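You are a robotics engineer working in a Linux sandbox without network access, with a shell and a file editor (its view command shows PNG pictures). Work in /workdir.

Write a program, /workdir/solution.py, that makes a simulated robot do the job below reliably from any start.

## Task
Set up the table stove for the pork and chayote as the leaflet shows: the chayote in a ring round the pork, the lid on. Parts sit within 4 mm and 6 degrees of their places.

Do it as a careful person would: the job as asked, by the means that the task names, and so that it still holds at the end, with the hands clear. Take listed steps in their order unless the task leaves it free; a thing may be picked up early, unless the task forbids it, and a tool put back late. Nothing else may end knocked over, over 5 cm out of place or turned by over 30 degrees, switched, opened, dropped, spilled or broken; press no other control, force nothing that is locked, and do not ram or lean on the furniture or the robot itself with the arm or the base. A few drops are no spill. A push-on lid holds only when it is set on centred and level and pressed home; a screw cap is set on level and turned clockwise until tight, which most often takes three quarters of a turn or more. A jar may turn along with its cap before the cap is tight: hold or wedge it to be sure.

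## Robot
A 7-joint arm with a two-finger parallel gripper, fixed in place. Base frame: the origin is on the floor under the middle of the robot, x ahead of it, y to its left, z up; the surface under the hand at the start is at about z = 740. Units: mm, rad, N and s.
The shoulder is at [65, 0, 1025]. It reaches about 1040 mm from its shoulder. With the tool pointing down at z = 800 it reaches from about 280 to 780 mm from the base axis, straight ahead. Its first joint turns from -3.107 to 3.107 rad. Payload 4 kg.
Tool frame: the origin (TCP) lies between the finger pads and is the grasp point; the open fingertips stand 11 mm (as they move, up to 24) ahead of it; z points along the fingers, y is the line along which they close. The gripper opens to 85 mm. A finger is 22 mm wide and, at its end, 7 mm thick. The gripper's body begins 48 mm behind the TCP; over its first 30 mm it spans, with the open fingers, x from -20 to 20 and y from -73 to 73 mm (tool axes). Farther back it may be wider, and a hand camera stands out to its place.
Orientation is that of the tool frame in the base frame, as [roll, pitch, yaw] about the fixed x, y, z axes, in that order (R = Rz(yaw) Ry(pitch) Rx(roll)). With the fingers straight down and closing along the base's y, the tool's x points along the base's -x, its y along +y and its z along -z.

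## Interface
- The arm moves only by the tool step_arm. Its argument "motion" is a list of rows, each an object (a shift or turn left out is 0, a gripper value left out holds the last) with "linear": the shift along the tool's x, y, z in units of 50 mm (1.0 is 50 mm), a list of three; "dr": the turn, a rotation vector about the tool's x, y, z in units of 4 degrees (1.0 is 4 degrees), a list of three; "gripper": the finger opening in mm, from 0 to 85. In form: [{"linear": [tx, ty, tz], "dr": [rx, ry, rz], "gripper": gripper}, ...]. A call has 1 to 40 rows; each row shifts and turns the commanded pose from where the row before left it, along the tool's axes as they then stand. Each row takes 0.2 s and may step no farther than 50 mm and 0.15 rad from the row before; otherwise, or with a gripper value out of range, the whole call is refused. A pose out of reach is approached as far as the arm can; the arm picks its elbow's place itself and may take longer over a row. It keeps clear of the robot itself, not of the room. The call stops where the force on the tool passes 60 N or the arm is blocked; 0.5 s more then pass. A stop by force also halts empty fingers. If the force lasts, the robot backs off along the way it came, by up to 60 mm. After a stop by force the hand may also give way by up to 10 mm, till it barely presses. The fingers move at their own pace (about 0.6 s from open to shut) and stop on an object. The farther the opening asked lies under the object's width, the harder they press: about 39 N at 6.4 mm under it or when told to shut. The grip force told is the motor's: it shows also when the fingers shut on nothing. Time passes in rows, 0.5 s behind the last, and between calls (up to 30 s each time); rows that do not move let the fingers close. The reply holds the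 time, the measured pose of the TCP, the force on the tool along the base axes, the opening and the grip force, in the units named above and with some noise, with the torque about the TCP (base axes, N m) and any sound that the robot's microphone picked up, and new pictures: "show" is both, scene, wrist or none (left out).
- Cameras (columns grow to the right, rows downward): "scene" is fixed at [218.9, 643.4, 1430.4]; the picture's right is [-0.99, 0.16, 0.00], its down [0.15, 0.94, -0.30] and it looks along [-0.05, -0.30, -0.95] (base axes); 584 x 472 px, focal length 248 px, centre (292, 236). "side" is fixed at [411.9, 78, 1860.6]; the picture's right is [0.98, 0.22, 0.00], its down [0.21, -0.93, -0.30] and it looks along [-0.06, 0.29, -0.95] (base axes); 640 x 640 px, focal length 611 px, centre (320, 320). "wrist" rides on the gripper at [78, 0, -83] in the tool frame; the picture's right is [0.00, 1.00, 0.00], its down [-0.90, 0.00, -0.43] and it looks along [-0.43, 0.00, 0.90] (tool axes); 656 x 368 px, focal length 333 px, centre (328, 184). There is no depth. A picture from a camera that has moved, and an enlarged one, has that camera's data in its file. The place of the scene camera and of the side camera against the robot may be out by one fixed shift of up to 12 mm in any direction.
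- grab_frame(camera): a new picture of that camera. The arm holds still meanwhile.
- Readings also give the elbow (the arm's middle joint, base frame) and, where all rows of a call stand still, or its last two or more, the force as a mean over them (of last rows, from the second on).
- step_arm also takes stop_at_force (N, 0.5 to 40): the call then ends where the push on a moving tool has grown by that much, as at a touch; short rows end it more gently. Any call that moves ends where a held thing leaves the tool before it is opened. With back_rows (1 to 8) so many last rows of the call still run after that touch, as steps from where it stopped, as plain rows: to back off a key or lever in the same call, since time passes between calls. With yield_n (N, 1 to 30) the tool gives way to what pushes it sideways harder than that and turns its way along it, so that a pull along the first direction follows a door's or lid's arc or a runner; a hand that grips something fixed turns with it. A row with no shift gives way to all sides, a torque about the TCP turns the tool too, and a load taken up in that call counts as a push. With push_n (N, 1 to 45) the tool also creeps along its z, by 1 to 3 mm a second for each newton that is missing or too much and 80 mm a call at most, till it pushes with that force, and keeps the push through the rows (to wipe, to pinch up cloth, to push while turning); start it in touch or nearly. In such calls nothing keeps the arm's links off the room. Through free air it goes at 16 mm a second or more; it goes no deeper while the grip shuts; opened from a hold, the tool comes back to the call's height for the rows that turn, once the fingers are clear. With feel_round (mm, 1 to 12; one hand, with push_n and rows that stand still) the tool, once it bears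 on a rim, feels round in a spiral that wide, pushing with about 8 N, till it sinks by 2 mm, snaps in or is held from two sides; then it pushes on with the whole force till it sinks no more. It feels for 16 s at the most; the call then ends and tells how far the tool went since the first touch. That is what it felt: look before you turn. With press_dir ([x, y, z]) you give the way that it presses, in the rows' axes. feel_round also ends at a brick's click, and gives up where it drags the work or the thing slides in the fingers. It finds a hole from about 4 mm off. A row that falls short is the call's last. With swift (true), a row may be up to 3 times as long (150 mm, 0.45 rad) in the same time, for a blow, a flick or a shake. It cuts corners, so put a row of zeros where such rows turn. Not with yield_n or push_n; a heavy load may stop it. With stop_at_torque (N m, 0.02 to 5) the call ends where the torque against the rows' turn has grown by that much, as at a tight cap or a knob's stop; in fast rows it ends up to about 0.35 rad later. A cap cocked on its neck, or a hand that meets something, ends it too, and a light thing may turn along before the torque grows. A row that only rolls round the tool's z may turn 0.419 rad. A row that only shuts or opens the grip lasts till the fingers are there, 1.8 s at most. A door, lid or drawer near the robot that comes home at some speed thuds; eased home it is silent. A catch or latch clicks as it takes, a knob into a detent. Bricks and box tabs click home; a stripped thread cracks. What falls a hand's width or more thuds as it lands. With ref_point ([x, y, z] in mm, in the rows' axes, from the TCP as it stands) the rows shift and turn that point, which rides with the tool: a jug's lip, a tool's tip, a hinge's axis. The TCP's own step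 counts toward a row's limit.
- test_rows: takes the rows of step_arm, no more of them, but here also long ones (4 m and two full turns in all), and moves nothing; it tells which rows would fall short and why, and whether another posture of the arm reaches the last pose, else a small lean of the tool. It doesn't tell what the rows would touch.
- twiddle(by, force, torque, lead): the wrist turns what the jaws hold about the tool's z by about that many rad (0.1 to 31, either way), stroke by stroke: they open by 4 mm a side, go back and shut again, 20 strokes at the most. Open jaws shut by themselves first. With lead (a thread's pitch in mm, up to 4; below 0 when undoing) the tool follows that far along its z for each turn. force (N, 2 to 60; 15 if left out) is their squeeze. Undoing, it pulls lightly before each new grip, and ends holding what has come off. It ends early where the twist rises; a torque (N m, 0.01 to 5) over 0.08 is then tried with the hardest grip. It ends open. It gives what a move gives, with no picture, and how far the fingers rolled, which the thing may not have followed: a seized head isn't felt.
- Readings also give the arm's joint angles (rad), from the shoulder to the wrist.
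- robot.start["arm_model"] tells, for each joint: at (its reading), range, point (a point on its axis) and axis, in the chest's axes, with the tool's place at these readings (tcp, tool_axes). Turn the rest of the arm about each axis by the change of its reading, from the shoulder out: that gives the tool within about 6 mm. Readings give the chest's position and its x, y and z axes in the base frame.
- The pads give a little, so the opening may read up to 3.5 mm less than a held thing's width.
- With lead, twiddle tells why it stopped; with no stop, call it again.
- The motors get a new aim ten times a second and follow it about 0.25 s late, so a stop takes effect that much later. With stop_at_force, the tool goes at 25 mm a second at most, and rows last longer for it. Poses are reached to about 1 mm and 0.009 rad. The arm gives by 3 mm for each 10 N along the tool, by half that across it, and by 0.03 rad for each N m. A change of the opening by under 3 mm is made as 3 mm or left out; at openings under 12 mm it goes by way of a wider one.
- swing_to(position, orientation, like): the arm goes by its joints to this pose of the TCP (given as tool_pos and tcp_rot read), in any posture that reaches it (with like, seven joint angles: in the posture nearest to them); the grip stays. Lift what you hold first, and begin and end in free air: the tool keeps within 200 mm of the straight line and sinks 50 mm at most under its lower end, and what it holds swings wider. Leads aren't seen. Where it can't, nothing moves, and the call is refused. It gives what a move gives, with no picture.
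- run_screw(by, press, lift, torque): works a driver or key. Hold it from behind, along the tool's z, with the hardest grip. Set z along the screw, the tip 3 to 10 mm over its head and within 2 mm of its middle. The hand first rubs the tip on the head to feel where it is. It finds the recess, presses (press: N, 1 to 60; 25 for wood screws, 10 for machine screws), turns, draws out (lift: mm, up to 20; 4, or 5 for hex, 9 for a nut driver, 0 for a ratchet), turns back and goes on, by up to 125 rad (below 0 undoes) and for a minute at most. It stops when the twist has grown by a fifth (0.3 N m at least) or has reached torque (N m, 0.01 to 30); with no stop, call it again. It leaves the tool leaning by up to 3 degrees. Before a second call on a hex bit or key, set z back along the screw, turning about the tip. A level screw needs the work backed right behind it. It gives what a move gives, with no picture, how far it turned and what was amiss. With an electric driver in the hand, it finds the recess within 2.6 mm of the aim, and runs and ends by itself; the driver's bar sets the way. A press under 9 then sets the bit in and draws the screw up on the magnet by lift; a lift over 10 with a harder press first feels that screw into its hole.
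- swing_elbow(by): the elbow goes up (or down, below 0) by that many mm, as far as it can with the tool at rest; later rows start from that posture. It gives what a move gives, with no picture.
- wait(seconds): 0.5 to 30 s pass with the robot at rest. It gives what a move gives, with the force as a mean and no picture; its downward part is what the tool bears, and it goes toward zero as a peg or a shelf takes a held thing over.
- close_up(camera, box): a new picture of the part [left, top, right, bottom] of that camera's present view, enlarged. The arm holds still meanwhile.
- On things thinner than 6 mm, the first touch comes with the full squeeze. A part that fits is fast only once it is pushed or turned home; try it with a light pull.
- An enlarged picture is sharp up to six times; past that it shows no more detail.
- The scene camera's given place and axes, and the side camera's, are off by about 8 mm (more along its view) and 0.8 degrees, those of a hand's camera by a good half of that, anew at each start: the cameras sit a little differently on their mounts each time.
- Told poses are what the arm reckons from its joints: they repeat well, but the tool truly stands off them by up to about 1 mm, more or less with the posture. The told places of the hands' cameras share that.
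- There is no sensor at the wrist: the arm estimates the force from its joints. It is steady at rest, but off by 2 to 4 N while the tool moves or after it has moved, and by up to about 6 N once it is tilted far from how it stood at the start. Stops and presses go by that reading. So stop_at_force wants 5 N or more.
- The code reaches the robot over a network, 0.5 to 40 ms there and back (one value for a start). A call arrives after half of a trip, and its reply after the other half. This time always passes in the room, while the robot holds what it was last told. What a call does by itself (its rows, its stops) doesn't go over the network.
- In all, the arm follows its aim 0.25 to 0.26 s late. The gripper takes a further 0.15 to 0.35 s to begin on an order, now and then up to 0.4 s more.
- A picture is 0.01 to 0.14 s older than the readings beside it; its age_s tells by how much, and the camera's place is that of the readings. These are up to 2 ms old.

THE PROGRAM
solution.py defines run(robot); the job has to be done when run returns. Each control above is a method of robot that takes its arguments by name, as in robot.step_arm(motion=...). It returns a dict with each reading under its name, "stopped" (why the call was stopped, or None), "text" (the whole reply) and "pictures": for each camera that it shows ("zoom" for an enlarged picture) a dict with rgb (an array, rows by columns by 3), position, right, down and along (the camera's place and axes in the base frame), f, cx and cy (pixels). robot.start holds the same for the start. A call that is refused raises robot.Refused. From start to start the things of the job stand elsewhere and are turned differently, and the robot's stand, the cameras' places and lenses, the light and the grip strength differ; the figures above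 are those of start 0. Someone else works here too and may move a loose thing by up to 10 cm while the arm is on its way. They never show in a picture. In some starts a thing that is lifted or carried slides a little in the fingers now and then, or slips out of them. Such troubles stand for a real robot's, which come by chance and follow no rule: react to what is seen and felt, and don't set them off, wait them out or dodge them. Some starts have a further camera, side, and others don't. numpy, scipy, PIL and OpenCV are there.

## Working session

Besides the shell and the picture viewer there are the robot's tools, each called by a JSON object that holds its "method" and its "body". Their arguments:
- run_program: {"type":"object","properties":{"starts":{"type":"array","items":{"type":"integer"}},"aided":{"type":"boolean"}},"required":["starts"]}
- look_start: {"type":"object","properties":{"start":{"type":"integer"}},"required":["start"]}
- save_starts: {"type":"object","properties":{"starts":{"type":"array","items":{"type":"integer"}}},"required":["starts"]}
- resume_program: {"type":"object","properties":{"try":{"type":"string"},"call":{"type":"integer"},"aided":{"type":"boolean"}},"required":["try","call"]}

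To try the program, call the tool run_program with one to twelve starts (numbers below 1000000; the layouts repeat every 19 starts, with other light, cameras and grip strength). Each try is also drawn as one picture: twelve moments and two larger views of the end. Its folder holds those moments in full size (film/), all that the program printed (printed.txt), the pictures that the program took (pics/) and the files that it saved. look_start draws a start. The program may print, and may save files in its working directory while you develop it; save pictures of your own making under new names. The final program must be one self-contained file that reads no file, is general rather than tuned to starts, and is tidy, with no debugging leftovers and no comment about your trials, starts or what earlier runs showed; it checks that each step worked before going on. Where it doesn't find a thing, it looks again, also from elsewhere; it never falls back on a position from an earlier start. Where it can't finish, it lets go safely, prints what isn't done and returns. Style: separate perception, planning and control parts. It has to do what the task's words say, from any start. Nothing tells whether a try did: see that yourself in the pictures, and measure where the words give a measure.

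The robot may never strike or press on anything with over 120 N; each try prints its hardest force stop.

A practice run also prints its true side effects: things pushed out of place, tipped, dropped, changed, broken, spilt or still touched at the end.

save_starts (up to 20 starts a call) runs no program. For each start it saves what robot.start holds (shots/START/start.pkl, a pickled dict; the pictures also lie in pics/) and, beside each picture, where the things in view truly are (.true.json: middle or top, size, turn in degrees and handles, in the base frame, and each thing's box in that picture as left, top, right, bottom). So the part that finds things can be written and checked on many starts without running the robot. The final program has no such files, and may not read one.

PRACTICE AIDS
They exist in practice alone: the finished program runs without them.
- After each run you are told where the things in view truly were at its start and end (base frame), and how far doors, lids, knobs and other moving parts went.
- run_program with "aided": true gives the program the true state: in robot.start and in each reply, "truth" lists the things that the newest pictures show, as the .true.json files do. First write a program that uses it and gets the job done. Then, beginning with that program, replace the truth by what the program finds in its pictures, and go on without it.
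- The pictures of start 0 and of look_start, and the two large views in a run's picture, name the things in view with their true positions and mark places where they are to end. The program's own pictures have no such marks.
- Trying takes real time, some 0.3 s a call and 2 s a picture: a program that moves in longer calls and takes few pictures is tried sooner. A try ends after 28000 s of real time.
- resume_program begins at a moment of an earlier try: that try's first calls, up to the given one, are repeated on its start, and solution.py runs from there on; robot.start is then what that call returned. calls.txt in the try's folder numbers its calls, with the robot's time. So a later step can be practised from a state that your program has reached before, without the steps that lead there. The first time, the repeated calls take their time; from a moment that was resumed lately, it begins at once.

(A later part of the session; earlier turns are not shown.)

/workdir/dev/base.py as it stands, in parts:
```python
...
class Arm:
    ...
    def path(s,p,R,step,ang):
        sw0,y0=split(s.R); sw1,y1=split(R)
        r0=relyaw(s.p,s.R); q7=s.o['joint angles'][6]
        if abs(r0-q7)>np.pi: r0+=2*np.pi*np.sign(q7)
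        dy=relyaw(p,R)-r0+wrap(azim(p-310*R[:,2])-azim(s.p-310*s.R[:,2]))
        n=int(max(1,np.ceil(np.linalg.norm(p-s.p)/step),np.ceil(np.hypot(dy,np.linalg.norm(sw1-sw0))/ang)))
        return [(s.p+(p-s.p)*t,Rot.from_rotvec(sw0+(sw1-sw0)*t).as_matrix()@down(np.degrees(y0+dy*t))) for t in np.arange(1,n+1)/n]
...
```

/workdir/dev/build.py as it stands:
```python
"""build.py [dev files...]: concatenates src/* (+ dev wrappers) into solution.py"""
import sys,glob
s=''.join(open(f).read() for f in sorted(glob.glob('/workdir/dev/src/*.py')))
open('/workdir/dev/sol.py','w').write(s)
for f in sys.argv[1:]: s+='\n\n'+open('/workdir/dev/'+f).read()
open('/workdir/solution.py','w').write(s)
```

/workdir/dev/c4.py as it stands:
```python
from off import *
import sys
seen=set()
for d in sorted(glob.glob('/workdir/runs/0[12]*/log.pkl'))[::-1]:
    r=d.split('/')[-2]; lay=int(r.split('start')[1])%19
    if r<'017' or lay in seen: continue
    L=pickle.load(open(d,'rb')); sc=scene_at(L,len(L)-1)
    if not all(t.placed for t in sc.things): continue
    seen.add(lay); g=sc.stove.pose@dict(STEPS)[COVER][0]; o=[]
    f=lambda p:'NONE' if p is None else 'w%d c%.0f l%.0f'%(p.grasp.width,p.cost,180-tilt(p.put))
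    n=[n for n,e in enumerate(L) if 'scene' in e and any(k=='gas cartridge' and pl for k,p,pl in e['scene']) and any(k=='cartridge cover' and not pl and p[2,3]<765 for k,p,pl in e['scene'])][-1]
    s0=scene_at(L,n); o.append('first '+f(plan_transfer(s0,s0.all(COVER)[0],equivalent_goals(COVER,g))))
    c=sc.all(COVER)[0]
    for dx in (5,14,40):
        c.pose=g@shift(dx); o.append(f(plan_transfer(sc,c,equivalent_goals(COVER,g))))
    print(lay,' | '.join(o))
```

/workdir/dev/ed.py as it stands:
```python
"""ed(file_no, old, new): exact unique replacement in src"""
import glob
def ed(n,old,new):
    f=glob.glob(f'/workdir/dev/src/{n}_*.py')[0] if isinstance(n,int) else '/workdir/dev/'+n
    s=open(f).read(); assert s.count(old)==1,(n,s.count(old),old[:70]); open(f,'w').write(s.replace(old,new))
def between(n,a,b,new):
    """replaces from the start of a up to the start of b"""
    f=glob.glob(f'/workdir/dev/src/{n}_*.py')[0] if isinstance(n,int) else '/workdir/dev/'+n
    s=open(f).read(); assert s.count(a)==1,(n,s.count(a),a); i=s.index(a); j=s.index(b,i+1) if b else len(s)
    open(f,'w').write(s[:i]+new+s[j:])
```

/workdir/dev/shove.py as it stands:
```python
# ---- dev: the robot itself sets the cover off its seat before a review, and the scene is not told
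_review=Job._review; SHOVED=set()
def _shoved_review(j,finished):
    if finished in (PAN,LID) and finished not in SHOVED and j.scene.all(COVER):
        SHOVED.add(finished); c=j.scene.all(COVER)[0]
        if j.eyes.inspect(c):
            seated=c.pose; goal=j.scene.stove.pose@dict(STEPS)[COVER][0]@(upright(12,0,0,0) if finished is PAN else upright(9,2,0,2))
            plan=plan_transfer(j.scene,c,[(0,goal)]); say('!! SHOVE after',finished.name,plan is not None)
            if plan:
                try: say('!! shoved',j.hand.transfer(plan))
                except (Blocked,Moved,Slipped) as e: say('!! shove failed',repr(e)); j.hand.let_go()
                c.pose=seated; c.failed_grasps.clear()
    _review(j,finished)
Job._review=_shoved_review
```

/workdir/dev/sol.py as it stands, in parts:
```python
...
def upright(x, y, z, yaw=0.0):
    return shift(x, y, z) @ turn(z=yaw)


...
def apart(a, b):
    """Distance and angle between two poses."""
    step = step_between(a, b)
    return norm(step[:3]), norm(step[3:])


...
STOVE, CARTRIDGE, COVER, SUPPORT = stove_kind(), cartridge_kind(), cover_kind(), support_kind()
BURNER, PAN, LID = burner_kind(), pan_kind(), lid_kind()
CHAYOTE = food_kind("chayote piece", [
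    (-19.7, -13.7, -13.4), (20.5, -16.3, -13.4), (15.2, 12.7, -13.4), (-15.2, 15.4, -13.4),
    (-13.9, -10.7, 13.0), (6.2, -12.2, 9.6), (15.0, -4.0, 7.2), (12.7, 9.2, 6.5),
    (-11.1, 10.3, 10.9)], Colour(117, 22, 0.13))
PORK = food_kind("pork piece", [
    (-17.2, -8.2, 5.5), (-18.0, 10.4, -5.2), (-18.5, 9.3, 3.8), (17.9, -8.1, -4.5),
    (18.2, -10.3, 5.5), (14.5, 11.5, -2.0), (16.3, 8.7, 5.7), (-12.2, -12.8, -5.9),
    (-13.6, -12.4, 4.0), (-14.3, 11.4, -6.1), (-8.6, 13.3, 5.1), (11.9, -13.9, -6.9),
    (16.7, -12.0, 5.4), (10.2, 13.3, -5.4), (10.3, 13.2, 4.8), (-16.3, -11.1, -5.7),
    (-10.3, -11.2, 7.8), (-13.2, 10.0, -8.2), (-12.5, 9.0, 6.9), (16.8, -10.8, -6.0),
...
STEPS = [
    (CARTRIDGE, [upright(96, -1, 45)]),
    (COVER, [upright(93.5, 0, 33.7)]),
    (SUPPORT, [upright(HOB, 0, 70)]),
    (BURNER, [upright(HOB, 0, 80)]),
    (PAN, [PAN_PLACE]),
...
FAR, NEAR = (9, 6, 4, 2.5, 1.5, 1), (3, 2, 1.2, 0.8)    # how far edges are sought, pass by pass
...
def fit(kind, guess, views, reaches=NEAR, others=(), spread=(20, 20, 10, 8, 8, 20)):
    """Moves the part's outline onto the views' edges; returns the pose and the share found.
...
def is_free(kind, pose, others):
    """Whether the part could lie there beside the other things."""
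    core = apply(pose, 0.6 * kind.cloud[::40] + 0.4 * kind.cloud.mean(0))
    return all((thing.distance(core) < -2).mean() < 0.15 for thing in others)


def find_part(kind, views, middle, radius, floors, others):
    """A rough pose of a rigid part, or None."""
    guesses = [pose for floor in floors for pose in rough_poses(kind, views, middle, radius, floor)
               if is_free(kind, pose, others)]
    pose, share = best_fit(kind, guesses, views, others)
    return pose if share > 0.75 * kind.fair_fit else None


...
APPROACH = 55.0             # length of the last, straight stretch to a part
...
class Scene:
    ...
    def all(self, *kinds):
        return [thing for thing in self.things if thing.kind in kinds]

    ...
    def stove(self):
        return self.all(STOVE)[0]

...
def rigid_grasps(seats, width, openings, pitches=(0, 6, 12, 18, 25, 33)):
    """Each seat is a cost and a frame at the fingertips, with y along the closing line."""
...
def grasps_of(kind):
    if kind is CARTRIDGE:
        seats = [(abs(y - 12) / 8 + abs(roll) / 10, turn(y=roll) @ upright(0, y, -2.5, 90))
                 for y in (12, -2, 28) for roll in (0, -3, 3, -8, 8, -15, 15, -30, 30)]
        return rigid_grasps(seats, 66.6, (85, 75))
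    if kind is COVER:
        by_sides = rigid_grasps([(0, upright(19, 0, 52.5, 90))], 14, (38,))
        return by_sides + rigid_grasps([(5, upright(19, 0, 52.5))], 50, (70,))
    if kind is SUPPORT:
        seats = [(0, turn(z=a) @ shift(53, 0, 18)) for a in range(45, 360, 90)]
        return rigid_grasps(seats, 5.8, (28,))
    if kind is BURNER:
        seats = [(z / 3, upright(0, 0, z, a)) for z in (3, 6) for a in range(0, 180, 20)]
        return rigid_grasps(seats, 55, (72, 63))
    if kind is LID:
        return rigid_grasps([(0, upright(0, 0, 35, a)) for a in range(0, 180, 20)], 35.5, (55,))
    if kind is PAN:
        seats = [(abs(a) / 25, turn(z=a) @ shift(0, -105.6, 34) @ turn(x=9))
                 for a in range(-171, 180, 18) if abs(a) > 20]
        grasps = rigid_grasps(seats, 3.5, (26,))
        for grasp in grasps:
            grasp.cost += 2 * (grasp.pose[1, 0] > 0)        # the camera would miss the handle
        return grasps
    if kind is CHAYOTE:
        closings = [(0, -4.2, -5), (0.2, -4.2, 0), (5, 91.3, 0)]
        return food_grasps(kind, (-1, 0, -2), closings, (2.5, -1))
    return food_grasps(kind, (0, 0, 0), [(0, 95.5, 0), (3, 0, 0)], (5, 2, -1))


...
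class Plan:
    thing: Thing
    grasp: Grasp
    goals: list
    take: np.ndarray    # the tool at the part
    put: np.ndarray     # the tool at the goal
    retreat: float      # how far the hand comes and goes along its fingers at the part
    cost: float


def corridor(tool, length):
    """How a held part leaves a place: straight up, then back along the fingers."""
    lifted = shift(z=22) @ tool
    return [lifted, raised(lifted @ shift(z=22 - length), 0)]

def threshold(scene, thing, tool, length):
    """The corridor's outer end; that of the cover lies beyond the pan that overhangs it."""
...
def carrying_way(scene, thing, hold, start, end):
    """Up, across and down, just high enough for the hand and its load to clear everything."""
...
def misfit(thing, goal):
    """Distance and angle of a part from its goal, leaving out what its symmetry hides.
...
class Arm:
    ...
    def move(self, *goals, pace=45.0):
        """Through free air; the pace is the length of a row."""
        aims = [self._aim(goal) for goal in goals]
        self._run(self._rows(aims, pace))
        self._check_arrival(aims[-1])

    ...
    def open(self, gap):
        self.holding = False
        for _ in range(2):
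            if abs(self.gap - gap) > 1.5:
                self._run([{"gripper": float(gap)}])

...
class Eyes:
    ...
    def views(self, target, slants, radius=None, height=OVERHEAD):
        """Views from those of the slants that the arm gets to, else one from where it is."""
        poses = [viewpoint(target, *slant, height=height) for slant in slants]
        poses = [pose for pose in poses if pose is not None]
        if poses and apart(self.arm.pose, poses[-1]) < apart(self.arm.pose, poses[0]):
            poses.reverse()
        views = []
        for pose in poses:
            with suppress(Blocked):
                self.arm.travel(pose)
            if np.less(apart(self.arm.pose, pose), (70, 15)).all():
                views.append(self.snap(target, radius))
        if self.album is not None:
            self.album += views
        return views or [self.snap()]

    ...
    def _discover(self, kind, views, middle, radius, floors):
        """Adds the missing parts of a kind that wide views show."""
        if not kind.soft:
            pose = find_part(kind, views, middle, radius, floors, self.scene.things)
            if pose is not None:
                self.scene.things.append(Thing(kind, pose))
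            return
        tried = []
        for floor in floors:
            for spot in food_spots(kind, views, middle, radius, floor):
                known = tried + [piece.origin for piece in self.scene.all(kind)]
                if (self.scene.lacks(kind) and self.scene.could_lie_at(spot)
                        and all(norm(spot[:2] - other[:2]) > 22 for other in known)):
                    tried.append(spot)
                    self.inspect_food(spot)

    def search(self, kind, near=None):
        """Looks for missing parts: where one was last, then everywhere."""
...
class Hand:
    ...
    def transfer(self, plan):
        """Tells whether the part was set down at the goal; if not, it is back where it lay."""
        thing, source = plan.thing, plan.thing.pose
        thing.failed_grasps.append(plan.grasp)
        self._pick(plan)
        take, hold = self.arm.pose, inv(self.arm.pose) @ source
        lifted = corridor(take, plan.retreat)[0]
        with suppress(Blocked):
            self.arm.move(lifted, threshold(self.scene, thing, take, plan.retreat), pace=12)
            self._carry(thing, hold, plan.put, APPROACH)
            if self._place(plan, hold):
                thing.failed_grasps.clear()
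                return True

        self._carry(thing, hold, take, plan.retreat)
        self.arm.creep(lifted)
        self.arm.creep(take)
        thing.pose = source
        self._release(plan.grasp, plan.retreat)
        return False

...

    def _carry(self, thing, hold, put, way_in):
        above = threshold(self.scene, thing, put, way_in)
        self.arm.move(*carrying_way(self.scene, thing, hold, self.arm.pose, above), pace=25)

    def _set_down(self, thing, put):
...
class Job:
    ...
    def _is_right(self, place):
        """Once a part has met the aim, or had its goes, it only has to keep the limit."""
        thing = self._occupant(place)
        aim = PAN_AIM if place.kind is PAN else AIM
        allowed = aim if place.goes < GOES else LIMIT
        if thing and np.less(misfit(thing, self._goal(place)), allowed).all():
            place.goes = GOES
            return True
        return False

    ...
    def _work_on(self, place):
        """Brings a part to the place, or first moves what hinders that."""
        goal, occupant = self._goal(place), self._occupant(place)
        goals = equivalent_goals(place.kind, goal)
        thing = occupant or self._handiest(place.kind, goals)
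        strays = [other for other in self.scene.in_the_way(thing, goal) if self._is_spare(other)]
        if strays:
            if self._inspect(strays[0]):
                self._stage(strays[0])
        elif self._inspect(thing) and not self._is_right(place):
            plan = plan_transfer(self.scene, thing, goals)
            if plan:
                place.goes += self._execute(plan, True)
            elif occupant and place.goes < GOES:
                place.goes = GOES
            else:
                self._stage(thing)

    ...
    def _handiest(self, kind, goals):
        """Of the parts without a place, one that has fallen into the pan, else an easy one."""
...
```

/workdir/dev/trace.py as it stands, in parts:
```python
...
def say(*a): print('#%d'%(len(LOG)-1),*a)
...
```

View /tmp/a.png

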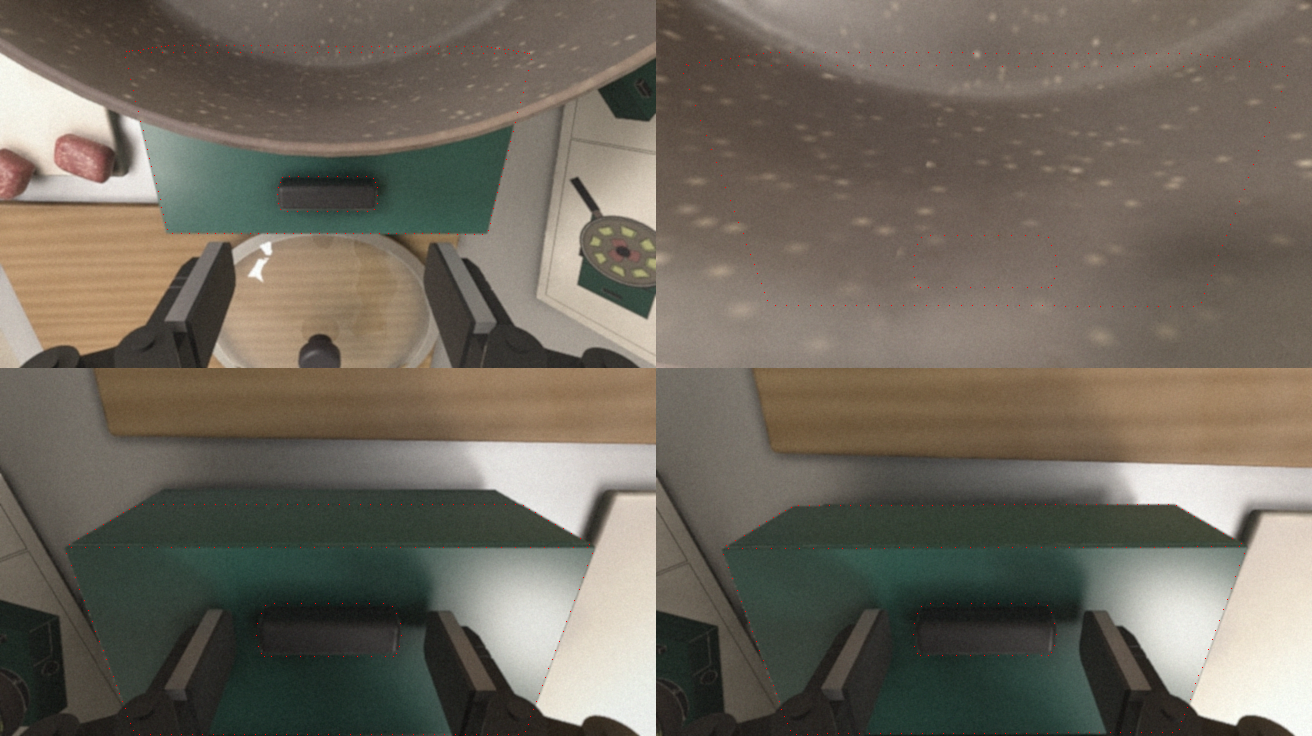

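```bash
cd /workdir/dev; cp -r src src_039; cat > /tmp/e.py <<'E'
import sys; sys.path.insert(0,'/workdir/dev')
from ed import *
ed(4,'''        return by_sides + rigid_grasps([(5, upright(19, 0, 52.5))], 50, (70,))
''','''        by_ends = rigid_grasps([(5, upright(19, 0, 52.5))], 50, (70,))
        return by_sides + [grasp for grasp in by_ends if grasp.pose[0, 0] > 0]  # camera outside
''')
ed(3,'''def find_part(kind, views, middle, radius, floors, others):
    """A rough pose of a rigid part, or None."""
''','''def find_part(kind, views, middle, radius, floors, seat, others):
    """A rough pose of a rigid part that lies free or at its seat on the stove, or None."""
''')
ed(3,'''               if is_free(kind, pose, others)]
    pose, share = best_fit''','''               if is_free(kind, pose, others)]
    if fit(kind, seat, views, FAR, others)[1] > kind.fair_fit:
        guesses.append(seat)
    pose, share = best_fit''')
ed(5,'''            pose = find_part(kind, views, middle, radius, floors, self.scene.things)
''','''            seat = self.scene.stove.pose @ dict(STEPS)[kind][0]
            pose = find_part(kind, views, middle, radius, floors, seat, self.scene.things)
''')
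ed(6,'''        if thing and np.less(misfit''','''        if thing and thing.placed and np.less(misfit''')
ed(6,'''        thing = occupant or self._handiest(place.kind, goals)
''','''        thing = occupant or self._handiest(place.kind, goals)
        thing.placed = thing is occupant
''')
E
python /tmp/e.py; python build.py logwrap.py trace.py shove.py; awk 'length>100' sol.py; python c4.py
```

```text
3 first w14 c0 l0 | w50 c5 l0 | w50 c5 l0 | w50 c5 l0
15 first w14 c4 l0 | w50 c5 l0 | w50 c5 l0 | w50 c5 l0
8 first w14 c1 l0 | w50 c7 l0 | w50 c7 l0 | w50 c7 l0
16 first w14 c0 l0 | w50 c6 l0 | w50 c6 l0 | w50 c6 l0
9 first w14 c0 l0 | w50 c5 l0 | w50 c5 l0 | w50 c5 l0
7 first w14 c1 l0 | w50 c5 l0 | w50 c5 l0 | w50 c5 l0
6 first w14 c0 l0 | w50 c5 l0 | w50 c5 l0 | w50 c5 l0
5 first w14 c0 l0 | w50 c5 l0 | w50 c5 l0 | w50 c5 l0
4 first w14 c0 l0 | w50 c5 l0 | w50 c5 l0 | w50 c5 l0
2 first w14 c3 l6 | w50 c5 l0 | w50 c5 l0 | w50 c6 l0
1 first w14 c0 l0 | w50 c6 l0 | w50 c6 l0 | w50 c6 l0
0 first w14 c0 l0 | w50 c5 l0 | w50 c5 l0 | w50 c5 l0
18 first w14 c2 l6 | w50 c5 l0 | w50 c5 l0 | w50 c5 l0
17 first w14 c0 l0 | w50 c5 l0 | w50 c5 l0 | w50 c5 l0
13 first w14 c1 l0 | w50 c5 l0 | w50 c5 l0 | w50 c5 l0
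12 first w14 c2 l0 | w50 c5 l0 | w50 c5 l0 | w50 c5 l0
11 first w14 c0 l0 | w50 c6 l0 | w50 c6 l0 | w50 c6 l0
14 first w14 c1 l0 | w50 c6 l0 | w50 c6 l0 | w50 c6 l0
10 first w14 c0 l0 | w50 c5 l0 | w50 c5 l0 | w50 c5 l0
```

```bash
cd /workdir/dev; cat >> shove.py <<'E'
# ---- dev: the scene forgets a seated part, which then has to be found again
FORGOT=set()
def _forgetful_review(j,finished):
    kind={CHAYOTE:COVER}.get(finished,finished)
    if finished not in FORGOT and kind not in (PORK,LID) and j.scene.all(kind):
        FORGOT.add(finished); t=j.scene.all(kind)[0]; j.scene.things.remove(t); j.eyes.search(kind,t.origin)
        say('!! REFOUND',kind.name,[np.round(misfit(u,t.pose),1).tolist() for u in j.scene.all(kind)])
    else: _shoved_review(j,finished)
Job._review=_forgetful_review
E
python build.py logwrap.py trace.py shove.py
```

```text
(no output)
```

{"method": "run_program", "body": {"starts": [108,110,116,121], "aided": true}}

```text
start 108: the program ran to its end; ended at 2001 s after 909 calls; force stops 0; side effects: none; picture: runs/040_start108/film.png
truly, at the start (base frame, mm): table stove middle [324.0, 534.0, 784.0], turned -44.0 degrees; gas cartridge middle [-21.0, 581.0, 783.0], turned -50.0 degrees; cartridge cover middle [573.0, 34.0, 779.0], turned 140.0 degrees; stove pan support middle [368.0, 168.0, 771.0], turned 120.0 degrees; brass burner head middle [732.0, 230.0, 758.0], turned -41.0 degrees; small deep pan middle [-28.0, 770.0, 781.0], turned -50.0 degrees; raw chayote piece middle [114.0, 520.0, 764.0], turned 30.0 degrees; raw chayote piece middle [60.0, 452.0, 764.0], turned 53.0 degrees; raw chayote piece middle [140.0, 463.0, 764.0], turned 37.0 degrees; raw chayote piece middle [94.0, 418.0,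 764.0], turned 45.0 degrees; raw chayote piece middle [174.0, 429.0, 764.0], turned 53.0 degrees; raw chayote piece middle [129.0, 383.0, 764.0], turned 37.0 degrees; raw chayote piece middle [209.0, 394.0, 764.0], turned 45.0 degrees; raw chayote piece middle [163.0, 349.0, 764.0], turned 53.0 degrees; pork collar piece middle [294.0, 328.0, 759.0], turned 20.0 degrees; pork collar piece middle [198.0, 314.0, 759.0], turned 45.0 degrees
truly, at the end (base frame, mm): table stove middle [324.0, 534.0, 784.0], turned -44.0 degrees; gas cartridge middle [397.0, 472.0, 785.0], turned -45.0 degrees; cartridge cover middle [395.0, 473.0, 806.0], turned -44.0 degrees; stove pan support middle [294.0, 573.0, 831.0], turned -135.0 degrees; brass burner head middle [293.0, 574.0, 828.0], turned -10.0 degrees; small deep pan middle [225.0, 580.0, 883.0], turned -94.0 degrees; raw chayote piece middle [246.0, 526.0, 871.0], turned -45.0 degrees; raw chayote piece middle [292.0, 641.0, 871.0], turned 179.0 degrees; raw chayote piece middle [340.0, 621.0, 871.0], turned 134.0 degrees; raw chayote piece middle [360.0, 574.0, 871.0], turned 89.0 degrees; raw chayote piece middle [225.0, 573.0, 871.0], turned -90.0 degrees; raw chayote piece middle [246.0, 620.0, 871.0], turned -136.0 degrees; raw chayote piece middle [294.0, 508.0, 871.0], turned 0.0 degrees; raw chayote piece middle [340.0, 528.0, 871.0], turned 44.0 degrees; pork collar piece middle [267.0, 581.0, 866.0], turned -104.0 degrees; pork collar piece middle [313.0, 593.0, 866.0], turned 135.0 degrees

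start 110: the program ran to its end; ended at 1820 s after 942 calls; force stops 0; side effects: none; picture: runs/040_start110/film.png
truly, at the start (base frame, mm): table stove middle [553.0, 51.0, 784.0], turned -92.0 degrees; gas cartridge middle [350.0, 312.0, 783.0], turned -92.0 degrees; cartridge cover middle [336.0, -451.0, 780.0], turned 29.0 degrees; stove pan support middle [361.0, -215.0, 771.0], turned -90.0 degrees; brass burner head middle [480.0, -428.0, 758.0], turned 172.0 degrees; small deep pan middle [584.0, 469.0, 781.0], turned 173.0 degrees; raw chayote piece middle [376.0, 178.0, 764.0], turned 0.0 degrees; raw chayote piece middle [312.0, 178.0, 764.0], turned 8.0 degrees; raw chayote piece middle [376.0, 129.0, 764.0], turned -8.0 degrees; raw chayote piece middle [246.0, -93.0, 753.0], turned -94.0 degrees; raw chayote piece middle [376.0, 80.0, 764.0], turned 8.0 degrees; raw chayote piece middle [304.0, 104.0, 764.0], turned 112.0 degrees; raw chayote piece middle [376.0, 31.0, 764.0], turned 0.0 degrees; raw chayote piece middle [265.0, 35.0, 759.0], turned -83.0 degrees; pork collar piece middle [376.0, -18.0, 759.0], turned -8.0 degrees; pork collar piece middle [312.0, -18.0, 759.0], turned 0.0 degrees
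truly, at the end (base frame, mm): table stove middle [553.0, 51.0, 784.0], turned -92.0 degrees; gas cartridge middle [558.0, -45.0, 785.0], turned -92.0 degrees; cartridge cover middle [530.0, -238.0, 778.0], turned 78.0 degrees; stove pan support middle [562.0, 100.0, 831.0], turned -2.0 degrees; brass burner head middle [562.0, 100.0, 828.0], turned -132.0 degrees; small deep pan middle [521.0, 154.0, 883.0], turned -142.0 degrees; raw chayote piece middle [565.0, 167.0, 871.0], turned 176.0 degrees; raw chayote piece middle [612.0, 146.0, 871.0], turned 132.0 degrees; raw chayote piece middle [562.0, 32.0, 871.0], turned -3.0 degrees; raw chayote piece middle [497.0, 102.0, 871.0], turned -94.0 degrees; raw chayote piece middle [516.0, 149.0, 871.0], turned -137.0 degrees; raw chayote piece middle [610.0, 52.0, 871.0], turned 42.0 degrees; raw chayote piece middle [631.0, 98.0, 871.0], turned 88.0 degrees; raw chayote piece middle [515.0, 54.0, 871.0], turned -49.0 degrees; pork collar piece middle [590.0, 100.0, 866.0], turned 88.0 degrees; pork collar piece middle [549.0, 76.0, 866.0], turned -32.0 degrees

start 116: the program ran to its end; ended at 1766 s after 851 calls; force stops 0; side effects: none; picture: runs/040_start116/film.png
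truly, at the start (base frame, mm): table stove middle [434.0, 568.0, 784.0], turned -42.0 degrees; gas cartridge middle [90.0, 608.0, 783.0], turned -44.0 degrees; cartridge cover middle [709.0, 124.0, 782.0], turned -45.0 degrees; stove pan support middle [434.0, 216.0, 771.0], turned -45.0 degrees; brass burner head middle [809.0, 286.0, 758.0], turned -32.0 degrees; small deep pan middle [66.0, 797.0, 781.0], turned -44.0 degrees; raw chayote piece middle [211.0, 533.0, 764.0], turned 45.0 degrees; raw chayote piece middle [315.0, 276.0, 761.0], turned -16.0 degrees; raw chayote piece middle [246.0, 499.0, 764.0], turned 37.0 degrees; raw chayote piece middle [200.0, 453.0, 764.0], turned 45.0 degrees; raw chayote piece middle [167.0, 498.0, 764.0], turned -34.0 degrees; raw chayote piece middle [235.0, 419.0, 764.0], turned 37.0 degrees; raw chayote piece middle [351.0, 461.0, 760.0], turned -134.0 degrees; raw chayote piece middle [269.0, 384.0, 764.0], turned 53.0 degrees; pork collar piece middle [349.0, 394.0, 759.0], turned 37.0 degrees; pork collar piece middle [304.0, 349.0, 759.0], turned 45.0 degrees
truly, at the end (base frame, mm): table stove middle [434.0, 568.0, 784.0], turned -42.0 degrees; gas cartridge middle [510.0, 509.0, 785.0], turned -42.0 degrees; cartridge cover middle [509.0, 511.0, 806.0], turned -43.0 degrees; stove pan support middle [403.0, 607.0, 831.0], turned 48.0 degrees; brass burner head middle [402.0, 607.0, 828.0], turned -22.0 degrees; small deep pan middle [335.0, 609.0, 883.0], turned -92.0 degrees; raw chayote piece middle [405.0, 539.0, 871.0], turned 4.0 degrees; raw chayote piece middle [356.0, 557.0, 871.0], turned -43.0 degrees; raw chayote piece middle [333.0, 602.0, 871.0], turned -86.0 degrees; raw chayote piece middle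 [469.0, 611.0, 871.0], turned 92.0 degrees; raw chayote piece middle [399.0, 674.0, 871.0], turned -179.0 degrees; raw chayote piece middle [352.0, 653.0, 871.0], turned -135.0 degrees; raw chayote piece middle [447.0, 657.0, 871.0], turned 135.0 degrees; raw chayote piece middle [453.0, 563.0, 871.0], turned 46.0 degrees; pork collar piece middle [410.0, 581.0, 866.0], turned 18.0 degrees; pork collar piece middle [420.0, 627.0, 866.0], turned 138.0 degrees

start 121: the program ran to its end; ended at 1782 s after 856 calls; force stops 0; side effects: none; picture: runs/040_start121/film.png
truly, at the start (base frame, mm): table stove middle [457.0, 526.0, 784.0], turned -50.0 degrees; gas cartridge middle [136.0, 578.0, 783.0], turned -44.0 degrees; cartridge cover middle [673.0, 4.0, 780.0], turned -143.0 degrees; stove pan support middle [504.0, 163.0, 771.0], turned -53.0 degrees; brass burner head middle [820.0, 163.0, 758.0], turned 158.0 degrees; small deep pan middle [111.0, 767.0, 781.0], turned -44.0 degrees; raw chayote piece middle [247.0, 498.0, 764.0], turned 45.0 degrees; raw chayote piece middle [201.0, 452.0, 764.0], turned 53.0 degrees; raw chayote piece middle [281.0, 463.0, 764.0], turned 37.0 degrees; raw chayote piece middle [236.0, 418.0, 764.0], turned 45.0 degrees; raw chayote piece middle [315.0, 429.0, 764.0], turned 53.0 degrees; raw chayote piece middle [270.0, 383.0, 764.0], turned 37.0 degrees; raw chayote piece middle [350.0, 394.0, 764.0], turned 45.0 degrees; raw chayote piece middle [355.0, 255.0, 764.0], turned 0.0 degrees; pork collar piece middle [385.0, 359.0, 759.0], turned 37.0 degrees; pork collar piece middle [297.0, 298.0, 754.0], turned 134.0 degrees
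truly, at the end (base frame, mm): table stove middle [458.0, 527.0, 784.0], turned -50.0 degrees; gas cartridge middle [525.0, 459.0, 785.0], turned -50.0 degrees; cartridge cover middle [524.0, 460.0, 806.0], turned -50.0 degrees; stove pan support middle [430.0, 569.0, 831.0], turned 41.0 degrees; brass burner head middle [431.0, 569.0, 828.0], turned -177.0 degrees; small deep pan middle [364.0, 580.0, 883.0], turned -100.0 degrees; raw chayote piece middle [425.0, 501.0, 871.0], turned -5.0 degrees; raw chayote piece middle [483.0, 612.0, 871.0], turned 128.0 degrees; raw chayote piece middle [475.0, 517.0, 871.0], turned 40.0 degrees; raw chayote piece middle [437.0, 635.0, 871.0], turned 173.0 degrees; raw chayote piece middle [379.0, 525.0, 871.0], turned -50.0 degrees; raw chayote piece middle [497.0, 563.0, 871.0], turned 82.0 degrees; raw chayote piece middle [364.0, 575.0, 871.0], turned -95.0 degrees; raw chayote piece middle [388.0, 621.0, 871.0], turned -143.0 degrees; pork collar piece middle [452.0, 587.0, 866.0], turned 131.0 degrees; pork collar piece middle [436.0, 543.0, 866.0], turned 8.0 degrees
```

```bash
cd /workdir/dev; python rep.py 040 | cut -c1-170; grep -n "SHOVE after lid" ../runs/040_start110/dev.txt; awk '/SHOVE after lid/{f=1} f' ../runs/040_start110/dev.txt | sed -E 's/ +/ /g' | cut -c1-160 | head -70
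```

```text
== 040_start108
cart:0.6/0.2 cove:1.1/0.0 supp:0.8/0.4 head:0.3/0.0 pan:3.5/0.6 0.8/0.0 cove:0.9/0.1 chay:1.8/1.9 0.9/0.2 1.5/1.0 1.5/0.7 2.1/2.0 0.5/0.0 1.6/0.2 0.8/1.8 pork:0.4/0.4 0.1
#117 !! search gas cartridge [397. 471.6 784.9]
#123 !! REFOUND gas cartridge [[0.3, 0.6]]
#158 !! search cartridge cover [396.7 474.1 773.8]
#164 !! REFOUND cartridge cover [[0.5, 0.5]]
#200 !! search pan support [293.9 573.9 810.3]
#207 !! REFOUND pan support [[2.9, 3.1]]
#251 !! search burner head [293.4 573.9 819.8]
#258 !! REFOUND burner head [[0.3, 3.6]]
#330 !! search pan [293. 574.6 853.1]
#337 !! REFOUND pan [[0.3, 0.5]]
#351 !! SHOVE after pan True
#366 !! shoved True
#652 !! search cartridge cover [396.5 473.1 773.7]
... 6 more
#860 !! shoved True
#904 END t 2000.7 cpu 345 pics 298
   TRUE worst: idge 0.4/1 over 1.6/0 port 1.3/1 head 0.3/0 pan 1.6/0 yote 2.0/2 pork 1.4/1 | reach events 6
== 040_start110
cart:1.1/0.0 cove:0.5/0.3 supp:0.2/0.2 head:0.4/0.0 pan:2.9/0.5 2.2/0.2 1.8/0.1 cove:0.9/0.0 chay:0.4/0.4 1.2/1.0 1.0/0.5 0.7/1.8 0.6/0.6 0.5/0.6 1.5/2.4 2.4/2.0 pork:0.6
#118 !! search gas cartridge [557.8 -44.7 784.6]
#124 !! REFOUND gas cartridge [[0.4, 0.2]]
#157 !! search cartridge cover [558.2 -42.2 773.4]
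#163 !! REFOUND cartridge cover [[0.7, 0.5]]
#197 !! search pan support [561.7 100.8 809.7]
#203 !! REFOUND pan support [[0.1, 0.4]]
#244 !! search burner head [562. 100.9 819.5]
#250 !! REFOUND burner head [[0.4, 3.6]]
#277 !! transfer raised Slipped() stopped in row 7: the held thing left the tool; the commanded pose is now the measured one 0.0 3
#280 !! search pan [505.7 492.4 863.6]
#372 !! search pan [563.4 101. 852.7]
#378 !! REFOUND pan [[0.3, 0.1]]
#390 !! SHOVE after pan True
... 11 more
Not done: cartridge cover (a cartridge cover was not found).
#941 END t 1820.5 cpu 346 pics 344
   TRUE worst: idge 2.4/0 over 201.4/170 port 0.8/0 head 0.8/0 pan 0.8/0 yote 3.1/2 pork 2.4/0 | reach events 2
== 040_start116
cart:1.0/0.2 cove:0.4/0.3 supp:1.0/0.1 head:0.6/0.0 pan:1.0/0.1 cove:0.9/0.5 chay:1.2/2.8 0.5/1.2 2.6/0.2 1.4/0.6 0.4/2.5 1.7/2.1 1.7/1.4 0.5/1.5 1.3/0.3 pork:0.4/0.3 1.2
#112 !! search gas cartridge [508.9 508.9 784.9]
#118 !! REFOUND gas cartridge [[0.3, 0.3]]
#152 !! search cartridge cover [507.9 510.7 773.9]
#158 !! REFOUND cartridge cover [[0.3, 0.1]]
#193 !! search pan support [402.7 606.9 810.3]
#199 !! REFOUND pan support [[0.2, 0.2]]
#242 !! search burner head [401.6 607.3 819.7]
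#249 !! REFOUND burner head [[0.2, 3.6]]
#288 !! staged True chayote piece [433.9 216.7 764.1] y30.0 t0.3
#317 !! search pan [402.2 607.5 852.8]
#324 !! REFOUND pan [[0.7, 0.4]]
#337 !! SHOVE after pan True
#352 !! shoved True
... 3 more
#809 !! shoved True
#851 END t 1766.2 cpu 287 pics 292
   TRUE worst: idge 1.0/0 over 0.9/1 port 1.5/0 head 0.6/0 pan 0.9/0 yote 2.0/3 pork 0.5/0 | reach events 0
== 040_start121
cart:1.3/0.4 cove:0.8/0.1 supp:0.7/0.4 head:0.4/0.0 pan:1.7/0.6 cove:1.2/0.2 chay:0.8/1.7 1.8/1.4 2.5/2.6 1.3/2.4 0.3/0.5 1.0/0.1 0.6/0.4 0.9/0.4 pork:1.2/0.8 0.7/0.8 1.3
#114 !! search gas cartridge [525.3 458.4 785.7]
#120 !! REFOUND gas cartridge [[0.1, 0.5]]
#156 !! search cartridge cover [524.1 460.6 774. ]
#162 !! REFOUND cartridge cover [[0.8, 0.5]]
#197 !! search pan support [430.5 569.2 810.5]
#203 !! REFOUND pan support [[0.1, 0.2]]
#231 !! transfer raised Slipped() stopped in row 5: the held thing left the tool; the commanded pose is now the measured one 6.0 3
#234 !! search burner head [813.9 160.3 815.4]
#267 !! search burner head [430.8 569.6 820.3]
#274 !! REFOUND burner head [[0.1, 3.1]]
#315 !! search pan [432.2 568.1 853.4]
#322 !! REFOUND pan [[0.5, 0.4]]
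#335 !! SHOVE after pan True
... 5 more
#812 !! shoved True
#854 END t 1782.1 cpu 319 pics 297
   TRUE worst: idge 1.8/0 over 0.6/0 port 1.5/1 head 0.8/0 pan 1.7/0 yote 2.2/3 pork 0.2/2 | reach events 5
325:#871 !! SHOVE after lid True
#871 !! SHOVE after lid True
#871 TRANSFER cartridge cover cost 5.4/5.0 w 50.0 open 70 lean 0/0 reach 518/521 [19. 0. 73.7] 55.0
#875 glance cartrid 0.73 [ 0. 0. 0.6 -0.1 -0.1 -0.1]
#877 glance cartrid 0.53 [-0.1 -0.3 0.3 -0.3 -0.1 -0. ]
#878 close 0.0 -> 50.0 45.4
#879 !! transfer raised Slipped() stopped in row 9: the held thing left the tool; the commanded pose is now the measured one 39.3 0.2
#879 !! shove failed Slipped()
#887 stands stove 0.63 [ 0.3 -0.1 -0. -0. -0. -0.5]
#887 !! inspect LOST cartridge cover [44] [557.5 -43.2 773.4] y-91.6 t0.0 ERR [ 27.5 193.9 27.4] yaw -169.7 tilt 0/167
#887 !! search cartridge cover [557.5 -43.2 773.4]
#893 find_part cartridge cover 0.30 None 
#917 find_part cartridge cover 0.32 None 
#917 !! search cartridge cover None
#941 find_part cartridge cover 0.30 None 
Not done: cartridge cover (a cartridge cover was not found).
#941 END t 1820.5 cpu 346 pics 344
```

```bash
cd /workdir/dev; cp -r src src_040; cat > /tmp/e.py <<'E'
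import sys; sys.path.insert(0,'/workdir/dev')
from ed import *
ed(4,'''    retreat: float      # how far the hand comes and goes along its fingers at the part
    cost: float
''','''    retreat: float      # how far the hand comes and goes along its fingers at the part
    cost: float

    @property
    def is_hop(self):
        """A cover that is only a little off its seat stays low over the bay."""
        return self.thing.kind is COVER and np.less(apart(self.take, self.put), (45, 12)).all()
''')
ed(5,'''        with suppress(Blocked):
            self.arm.move(lifted, threshold(self.scene, thing, take, plan.retreat), pace=12)
            self._carry(thing, hold, plan.put, APPROACH)
''','''        way_out = [] if plan.is_hop else [threshold(self.scene, thing, take, plan.retreat)]
        with suppress(Blocked):
            self.arm.move(lifted, *way_out, pace=12)
            self._carry(plan, hold, plan.put, APPROACH)
''')
ed(5,'''        self._carry(thing, hold, take, plan.retreat)
''','''        self._carry(plan, hold, take, plan.retreat)
''')
ed(5,'''    def _carry(self, thing, hold, put, way_in):
        above = threshold(self.scene, thing, put, way_in)
        self.arm.move(*carrying_way(self.scene, thing, hold, self.arm.pose, above), pace=25)
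''','''    def _carry(self, plan, hold, put, way_in):
        if not plan.is_hop:
            above = threshold(self.scene, plan.thing, put, way_in)
            poses = carrying_way(self.scene, plan.thing, hold, self.arm.pose, above)
            self.arm.move(*poses, pace=25)
''')
E
python /tmp/e.py; python - <<'E'
s=open('/workdir/dev/shove.py').read(); i=s.index('# ---- dev: the scene forgets'); open('/workdir/dev/forget.py','w').write(s[i:]); open('/workdir/dev/shove.py','w').write(s[:i].replace('upright(12,0,0,0)','upright(22,0,0,0)').replace('upright(9,2,0,2)','upright(12,0.5,0,0.5)'))
E
python build.py logwrap.py trace.py shove.py; awk 'length>100' sol.py; grep -h "raised Slipped" ../runs/0*/dev.txt | sed -E 's/.*Slipped\(\) //' | cut -c1-22 | sort | uniq -c
```

```text
      1 stopped in row 11: the
      1 stopped in row 18: the
      2 stopped in row 5: the 
      1 stopped in row 6: the 
      2 stopped in row 7: the 
      1 stopped in row 9: the 
```

{"method": "run_program", "body": {"starts": [110,122,136], "aided": true}}

```text
start 110: the program ran to its end; ended at 1595 s after 797 calls; force stops 0; side effects: none; picture: runs/041_start110/film.png
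truly, at the start (base frame, mm): table stove middle [553.0, 51.0, 784.0], turned -92.0 degrees; gas cartridge middle [350.0, 312.0, 783.0], turned -92.0 degrees; cartridge cover middle [336.0, -451.0, 780.0], turned 29.0 degrees; stove pan support middle [361.0, -215.0, 771.0], turned -90.0 degrees; brass burner head middle [480.0, -428.0, 758.0], turned 172.0 degrees; small deep pan middle [584.0, 469.0, 781.0], turned 173.0 degrees; raw chayote piece middle [376.0, 178.0, 764.0], turned 0.0 degrees; raw chayote piece middle [312.0, 178.0, 764.0], turned 8.0 degrees; raw chayote piece middle [376.0, 129.0, 764.0], turned -8.0 degrees; raw chayote piece middle [246.0, -93.0, 753.0], turned -94.0 degrees; raw chayote piece middle [376.0, 80.0, 764.0], turned 8.0 degrees; raw chayote piece middle [304.0, 104.0, 764.0], turned 112.0 degrees; raw chayote piece middle [376.0, 31.0, 764.0], turned 0.0 degrees; raw chayote piece middle [265.0, 35.0, 759.0], turned -83.0 degrees; pork collar piece middle [376.0, -18.0, 759.0], turned -8.0 degrees; pork collar piece middle [312.0, -18.0, 759.0], turned 0.0 degrees
truly, at the end (base frame, mm): table stove middle [554.0, 51.0, 784.0], turned -92.0 degrees; gas cartridge middle [558.0, -45.0, 785.0], turned -92.0 degrees; cartridge cover middle [557.0, -43.0, 806.0], turned -92.0 degrees; stove pan support middle [562.0, 100.0, 831.0], turned -2.0 degrees; brass burner head middle [562.0, 100.0, 828.0], turned -126.0 degrees; small deep pan middle [520.0, 153.0, 883.0], turned -142.0 degrees; raw chayote piece middle [564.0, 167.0, 871.0], turned 176.0 degrees; raw chayote piece middle [611.0, 146.0, 871.0], turned 133.0 degrees; raw chayote piece middle [561.0, 32.0, 871.0], turned -1.0 degrees; raw chayote piece middle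 [495.0, 101.0, 871.0], turned -93.0 degrees; raw chayote piece middle [516.0, 148.0, 871.0], turned -136.0 degrees; raw chayote piece middle [610.0, 52.0, 871.0], turned 42.0 degrees; raw chayote piece middle [632.0, 98.0, 871.0], turned 88.0 degrees; raw chayote piece middle [513.0, 53.0, 871.0], turned -47.0 degrees; pork collar piece middle [589.0, 99.0, 866.0], turned 88.0 degrees; pork collar piece middle [548.0, 76.0, 866.0], turned -32.0 degrees

start 122: the program ran to its end; ended at 1593 s after 786 calls; force stops 0; side effects: none; picture: runs/041_start122/film.png
truly, at the start (base frame, mm): table stove middle [430.0, 571.0, 784.0], turned -39.0 degrees; gas cartridge middle [210.0, 602.0, 773.0], turned -51.0 degrees; cartridge cover middle [620.0, 103.0, 782.0], turned -43.0 degrees; stove pan support middle [469.0, 220.0, 771.0], turned -43.0 degrees; brass burner head middle [810.0, 253.0, 758.0], turned 52.0 degrees; small deep pan middle [55.0, 814.0, 781.0], turned -45.0 degrees; raw chayote piece middle [217.0, 537.0, 764.0], turned 42.0 degrees; raw chayote piece middle [169.0, 494.0, 764.0], turned 50.0 degrees; raw chayote piece middle [249.0, 500.0, 764.0], turned 34.0 degrees; raw chayote piece middle [202.0, 457.0, 764.0], turned 42.0 degrees; raw chayote piece middle [282.0, 464.0, 764.0], turned 50.0 degrees; raw chayote piece middle [234.0, 421.0, 764.0], turned 34.0 degrees; raw chayote piece middle [314.0, 428.0, 764.0], turned 42.0 degrees; raw chayote piece middle [267.0, 385.0, 764.0], turned 49.0 degrees; pork collar piece middle [347.0, 391.0, 759.0], turned 34.0 degrees; pork collar piece middle [336.0, 304.0, 759.0], turned -98.0 degrees
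truly, at the end (base frame, mm): table stove middle [431.0, 571.0, 784.0], turned -39.0 degrees; gas cartridge middle [509.0, 515.0, 785.0], turned 141.0 degrees; cartridge cover middle [518.0, 509.0, 806.0], turned -39.0 degrees; stove pan support middle [397.0, 608.0, 831.0], turned 51.0 degrees; brass burner head middle [397.0, 608.0, 828.0], turned 103.0 degrees; small deep pan middle [329.0, 605.0, 883.0], turned -89.0 degrees; raw chayote piece middle [353.0, 553.0, 871.0], turned -39.0 degrees; raw chayote piece middle [440.0, 660.0, 871.0], turned 137.0 degrees; raw chayote piece middle [404.0, 540.0, 871.0], turned 5.0 degrees; raw chayote piece middle [390.0, 674.0, 871.0], turned -178.0 degrees; raw chayote piece middle [330.0, 600.0, 871.0], turned -82.0 degrees; raw chayote piece middle [464.0, 614.0, 871.0], turned 95.0 degrees; raw chayote piece middle [449.0, 563.0, 871.0], turned 51.0 degrees; raw chayote piece middle [345.0, 649.0, 871.0], turned -132.0 degrees; pork collar piece middle [414.0, 628.0, 866.0], turned 141.0 degrees; pork collar piece middle [407.0, 582.0, 866.0], turned 20.0 degrees

start 136: the program ran to its end; ended at 1779 s after 852 calls; force stops 0; side effects: none; picture: runs/041_start136/film.png
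truly, at the start (base frame, mm): table stove middle [568.0, 111.0, 784.0], turned -90.0 degrees; gas cartridge middle [361.0, 369.0, 783.0], turned -86.0 degrees; cartridge cover middle [451.0, -411.0, 779.0], turned -174.0 degrees; stove pan support middle [355.0, -161.0, 771.0], turned -89.0 degrees; brass burner head middle [587.0, -409.0, 756.0], turned 59.0 degrees; small deep pan middle [469.0, 525.0, 781.0], turned -86.0 degrees; raw chayote piece middle [360.0, 232.0, 764.0], turned 1.0 degrees; raw chayote piece middle [296.0, 231.0, 764.0], turned 9.0 degrees; raw chayote piece middle [382.0, 164.0, 764.0], turned 94.0 degrees; raw chayote piece middle [297.0, 182.0, 764.0], turned 2.0 degrees; raw chayote piece middle [370.0, -51.0, 764.0], turned -170.0 degrees; raw chayote piece middle [298.0, 133.0, 764.0], turned -6.0 degrees; raw chayote piece middle [364.0, 86.0, 764.0], turned 2.0 degrees; raw chayote piece middle [300.0, 84.0, 764.0], turned 9.0 degrees; pork collar piece middle [364.0, 37.0, 759.0], turned -7.0 degrees; pork collar piece middle [300.0, 35.0, 759.0], turned 2.0 degrees
truly, at the end (base frame, mm): table stove middle [569.0, 111.0, 784.0], turned -90.0 degrees; gas cartridge middle [575.0, 15.0, 785.0], turned -91.0 degrees; cartridge cover middle [575.0, 5.0, 806.0], turned -90.0 degrees; stove pan support middle [576.0, 162.0, 831.0], turned 0.0 degrees; brass burner head middle [576.0, 161.0, 828.0], turned 137.0 degrees; small deep pan middle [533.0, 213.0, 883.0], turned -141.0 degrees; raw chayote piece middle [528.0, 208.0, 871.0], turned -138.0 degrees; raw chayote piece middle [624.0, 208.0, 871.0], turned 133.0 degrees; raw chayote piece middle [623.0, 113.0, 871.0], turned 43.0 degrees; raw chayote piece middle [577.0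, 229.0, 871.0], turned 177.0 degrees; raw chayote piece middle [645.0, 160.0, 871.0], turned 90.0 degrees; raw chayote piece middle [576.0, 93.0, 871.0], turned -2.0 degrees; raw chayote piece middle [509.0, 161.0, 871.0], turned -92.0 degrees; raw chayote piece middle [528.0, 113.0, 871.0], turned -48.0 degrees; pork collar piece middle [603.0, 160.0, 866.0], turned 89.0 degrees; pork collar piece middle [562.0, 136.0, 866.0], turned -32.0 degrees
```

```bash
cd /workdir/dev; for s in 122 136; do echo == $s; awk '/SHOVE after lid/{f=1} f' ../runs/041_start$s/dev.txt | grep -v "stands\|glance" | sed -E 's/ +/ /g; s/cartridge //' | cut -c1-130 | head -48; tail -2 ../runs/041_start$s/dev.txt; done
```

```text
== 122
#638 !! SHOVE after lid True
#638 TRANSFER cover cost 7.0/5.0 w 50.0 open 70 lean 0/0 reach 698/698 [19. 0. 73.7] 55.0
#645 close 0.0 -> 49.9 24.2
#647 put change [-0.2 -0. 0. -0.2 -0.1 0. ] hold ERR [-0.3 0.4 0. ] yaw 0.0 tilt 0/0
#649 set_down [0. 0.4 1.1] 49.9 23.6 [-1.0, -0.4, -1.3]
#652 !! shoved True
#658 inspect cover [88] [517. 510.3 773.9] y-38.6 t0.0 ERR [ 0.2 0.1 -0.1] yaw 0.4 tilt 0/0
#664 inspect cover [83] [516.9 510.2 773.9] y-38.5 t0.4 ERR [ 0.2 0.2 -0.1] yaw 0.5 tilt 0/0
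#664 TRANSFER cover cost 7.4/5.0 w 50.0 open 70 lean 0/0 reach 702/697 [19. 0. 73.7] 55.0
#671 close 0.0 -> 49.9 23.2
#672 !! transfer raised Slipped() stopped in row 3: the held thing left the tool; the commanded pose is now the measured one 38.4 
#675 !! search cover [531.4 498.8 869.5]
#681 find_part cover 0.26 None 
REFUSED swing_to it found no way there; nothing moved
#706 find_part cover 0.31 None 
#712 !! NOT standing stove 0.26 [-0.6 0.2 -0. -0. 0. -0.2]
#724 !! stove [434.8 575.9 739.3] y-39.1 t0.0
#724 !! inspect LOST gas [] [509. 514.6 784.4] y-39.0 t0.0 ERR [ 0.2 -0.6 -0.6] yaw -180.0 tilt 0/135
#724 !! search gas [509. 514.6 784.4]
#730 find_part gas 0.00 None 
REFUSED swing_to it found no way there; nothing moved
#756 find_part gas 0.00 None 
#756 !! search gas None
REFUSED swing_to it found no way there; nothing moved
#781 find_part gas 0.00 None 
Not done: gas cartridge, cover (a gas cartridge was not found).
#781 END t 1593.0 cpu 341 pics 288
Not done: gas cartridge, cartridge cover (a gas cartridge was not found).
#781 END t 1593.0 cpu 341 pics 288
== 136
#717 !! SHOVE after lid True
#717 TRANSFER cover cost 5.4/5.0 w 50.0 open 70 lean 0/0 reach 532/532 [19. 0. 73.7] 55.0
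#724 close 0.0 -> 50.0 35.9
#726 put change [-0.4 -0.1 0.4 -0.3 0.1 0.1] hold ERR [-0.1 -0.6 0.2] yaw -0.2 tilt 0/0
#728 set_down [ 0.2 -0.4 0.6] 50.0 35.5 [-1.3, 0.0, 2.2]
#731 !! shoved True
#737 inspect cover [84] [576. 5.5 774.1] y-89.9 t0.0 ERR [ 0. -0.7 0.1] yaw 0.1 tilt 0/0
#743 inspect cover [85] [576.2 5.6 773.7] y-89.9 t0.0 ERR [ 0.2 -0.6 -0.3] yaw 0.1 tilt 0/0
#743 TRANSFER cover cost 5.4/5.0 w 50.0 open 70 lean 0/0 reach 533/532 [19. 0. 73.7] 55.0
#750 close 0.0 -> 50.0 35.9
#751 !! transfer raised Slipped() stopped in row 3: the held thing left the tool; the commanded pose is now the measured one 39.2 
#754 !! search cover [576.4 -14.2 869.9]
#760 find_part cover 0.27 None 
#787 find_part cover 0.19 None 
#793 !! inspect LOST gas [] [574.3 15.3 784.7] y-90.6 t0.0 ERR [-0.7 0.1 -0.3] yaw 0.3 tilt 0/5
#793 !! search gas [574.3 15.3 784.7]
#799 find_part gas 0.00 None 
#825 find_part gas 0.00 None 
#825 !! search gas None
#851 find_part gas 0.00 None 
Not done: gas cartridge, cover (a gas cartridge was not found).
#851 END t 1778.6 cpu 327 pics 301
Not done: gas cartridge, cartridge cover (a gas cartridge was not found).
#851 END t 1778.6 cpu 327 pics 301
```

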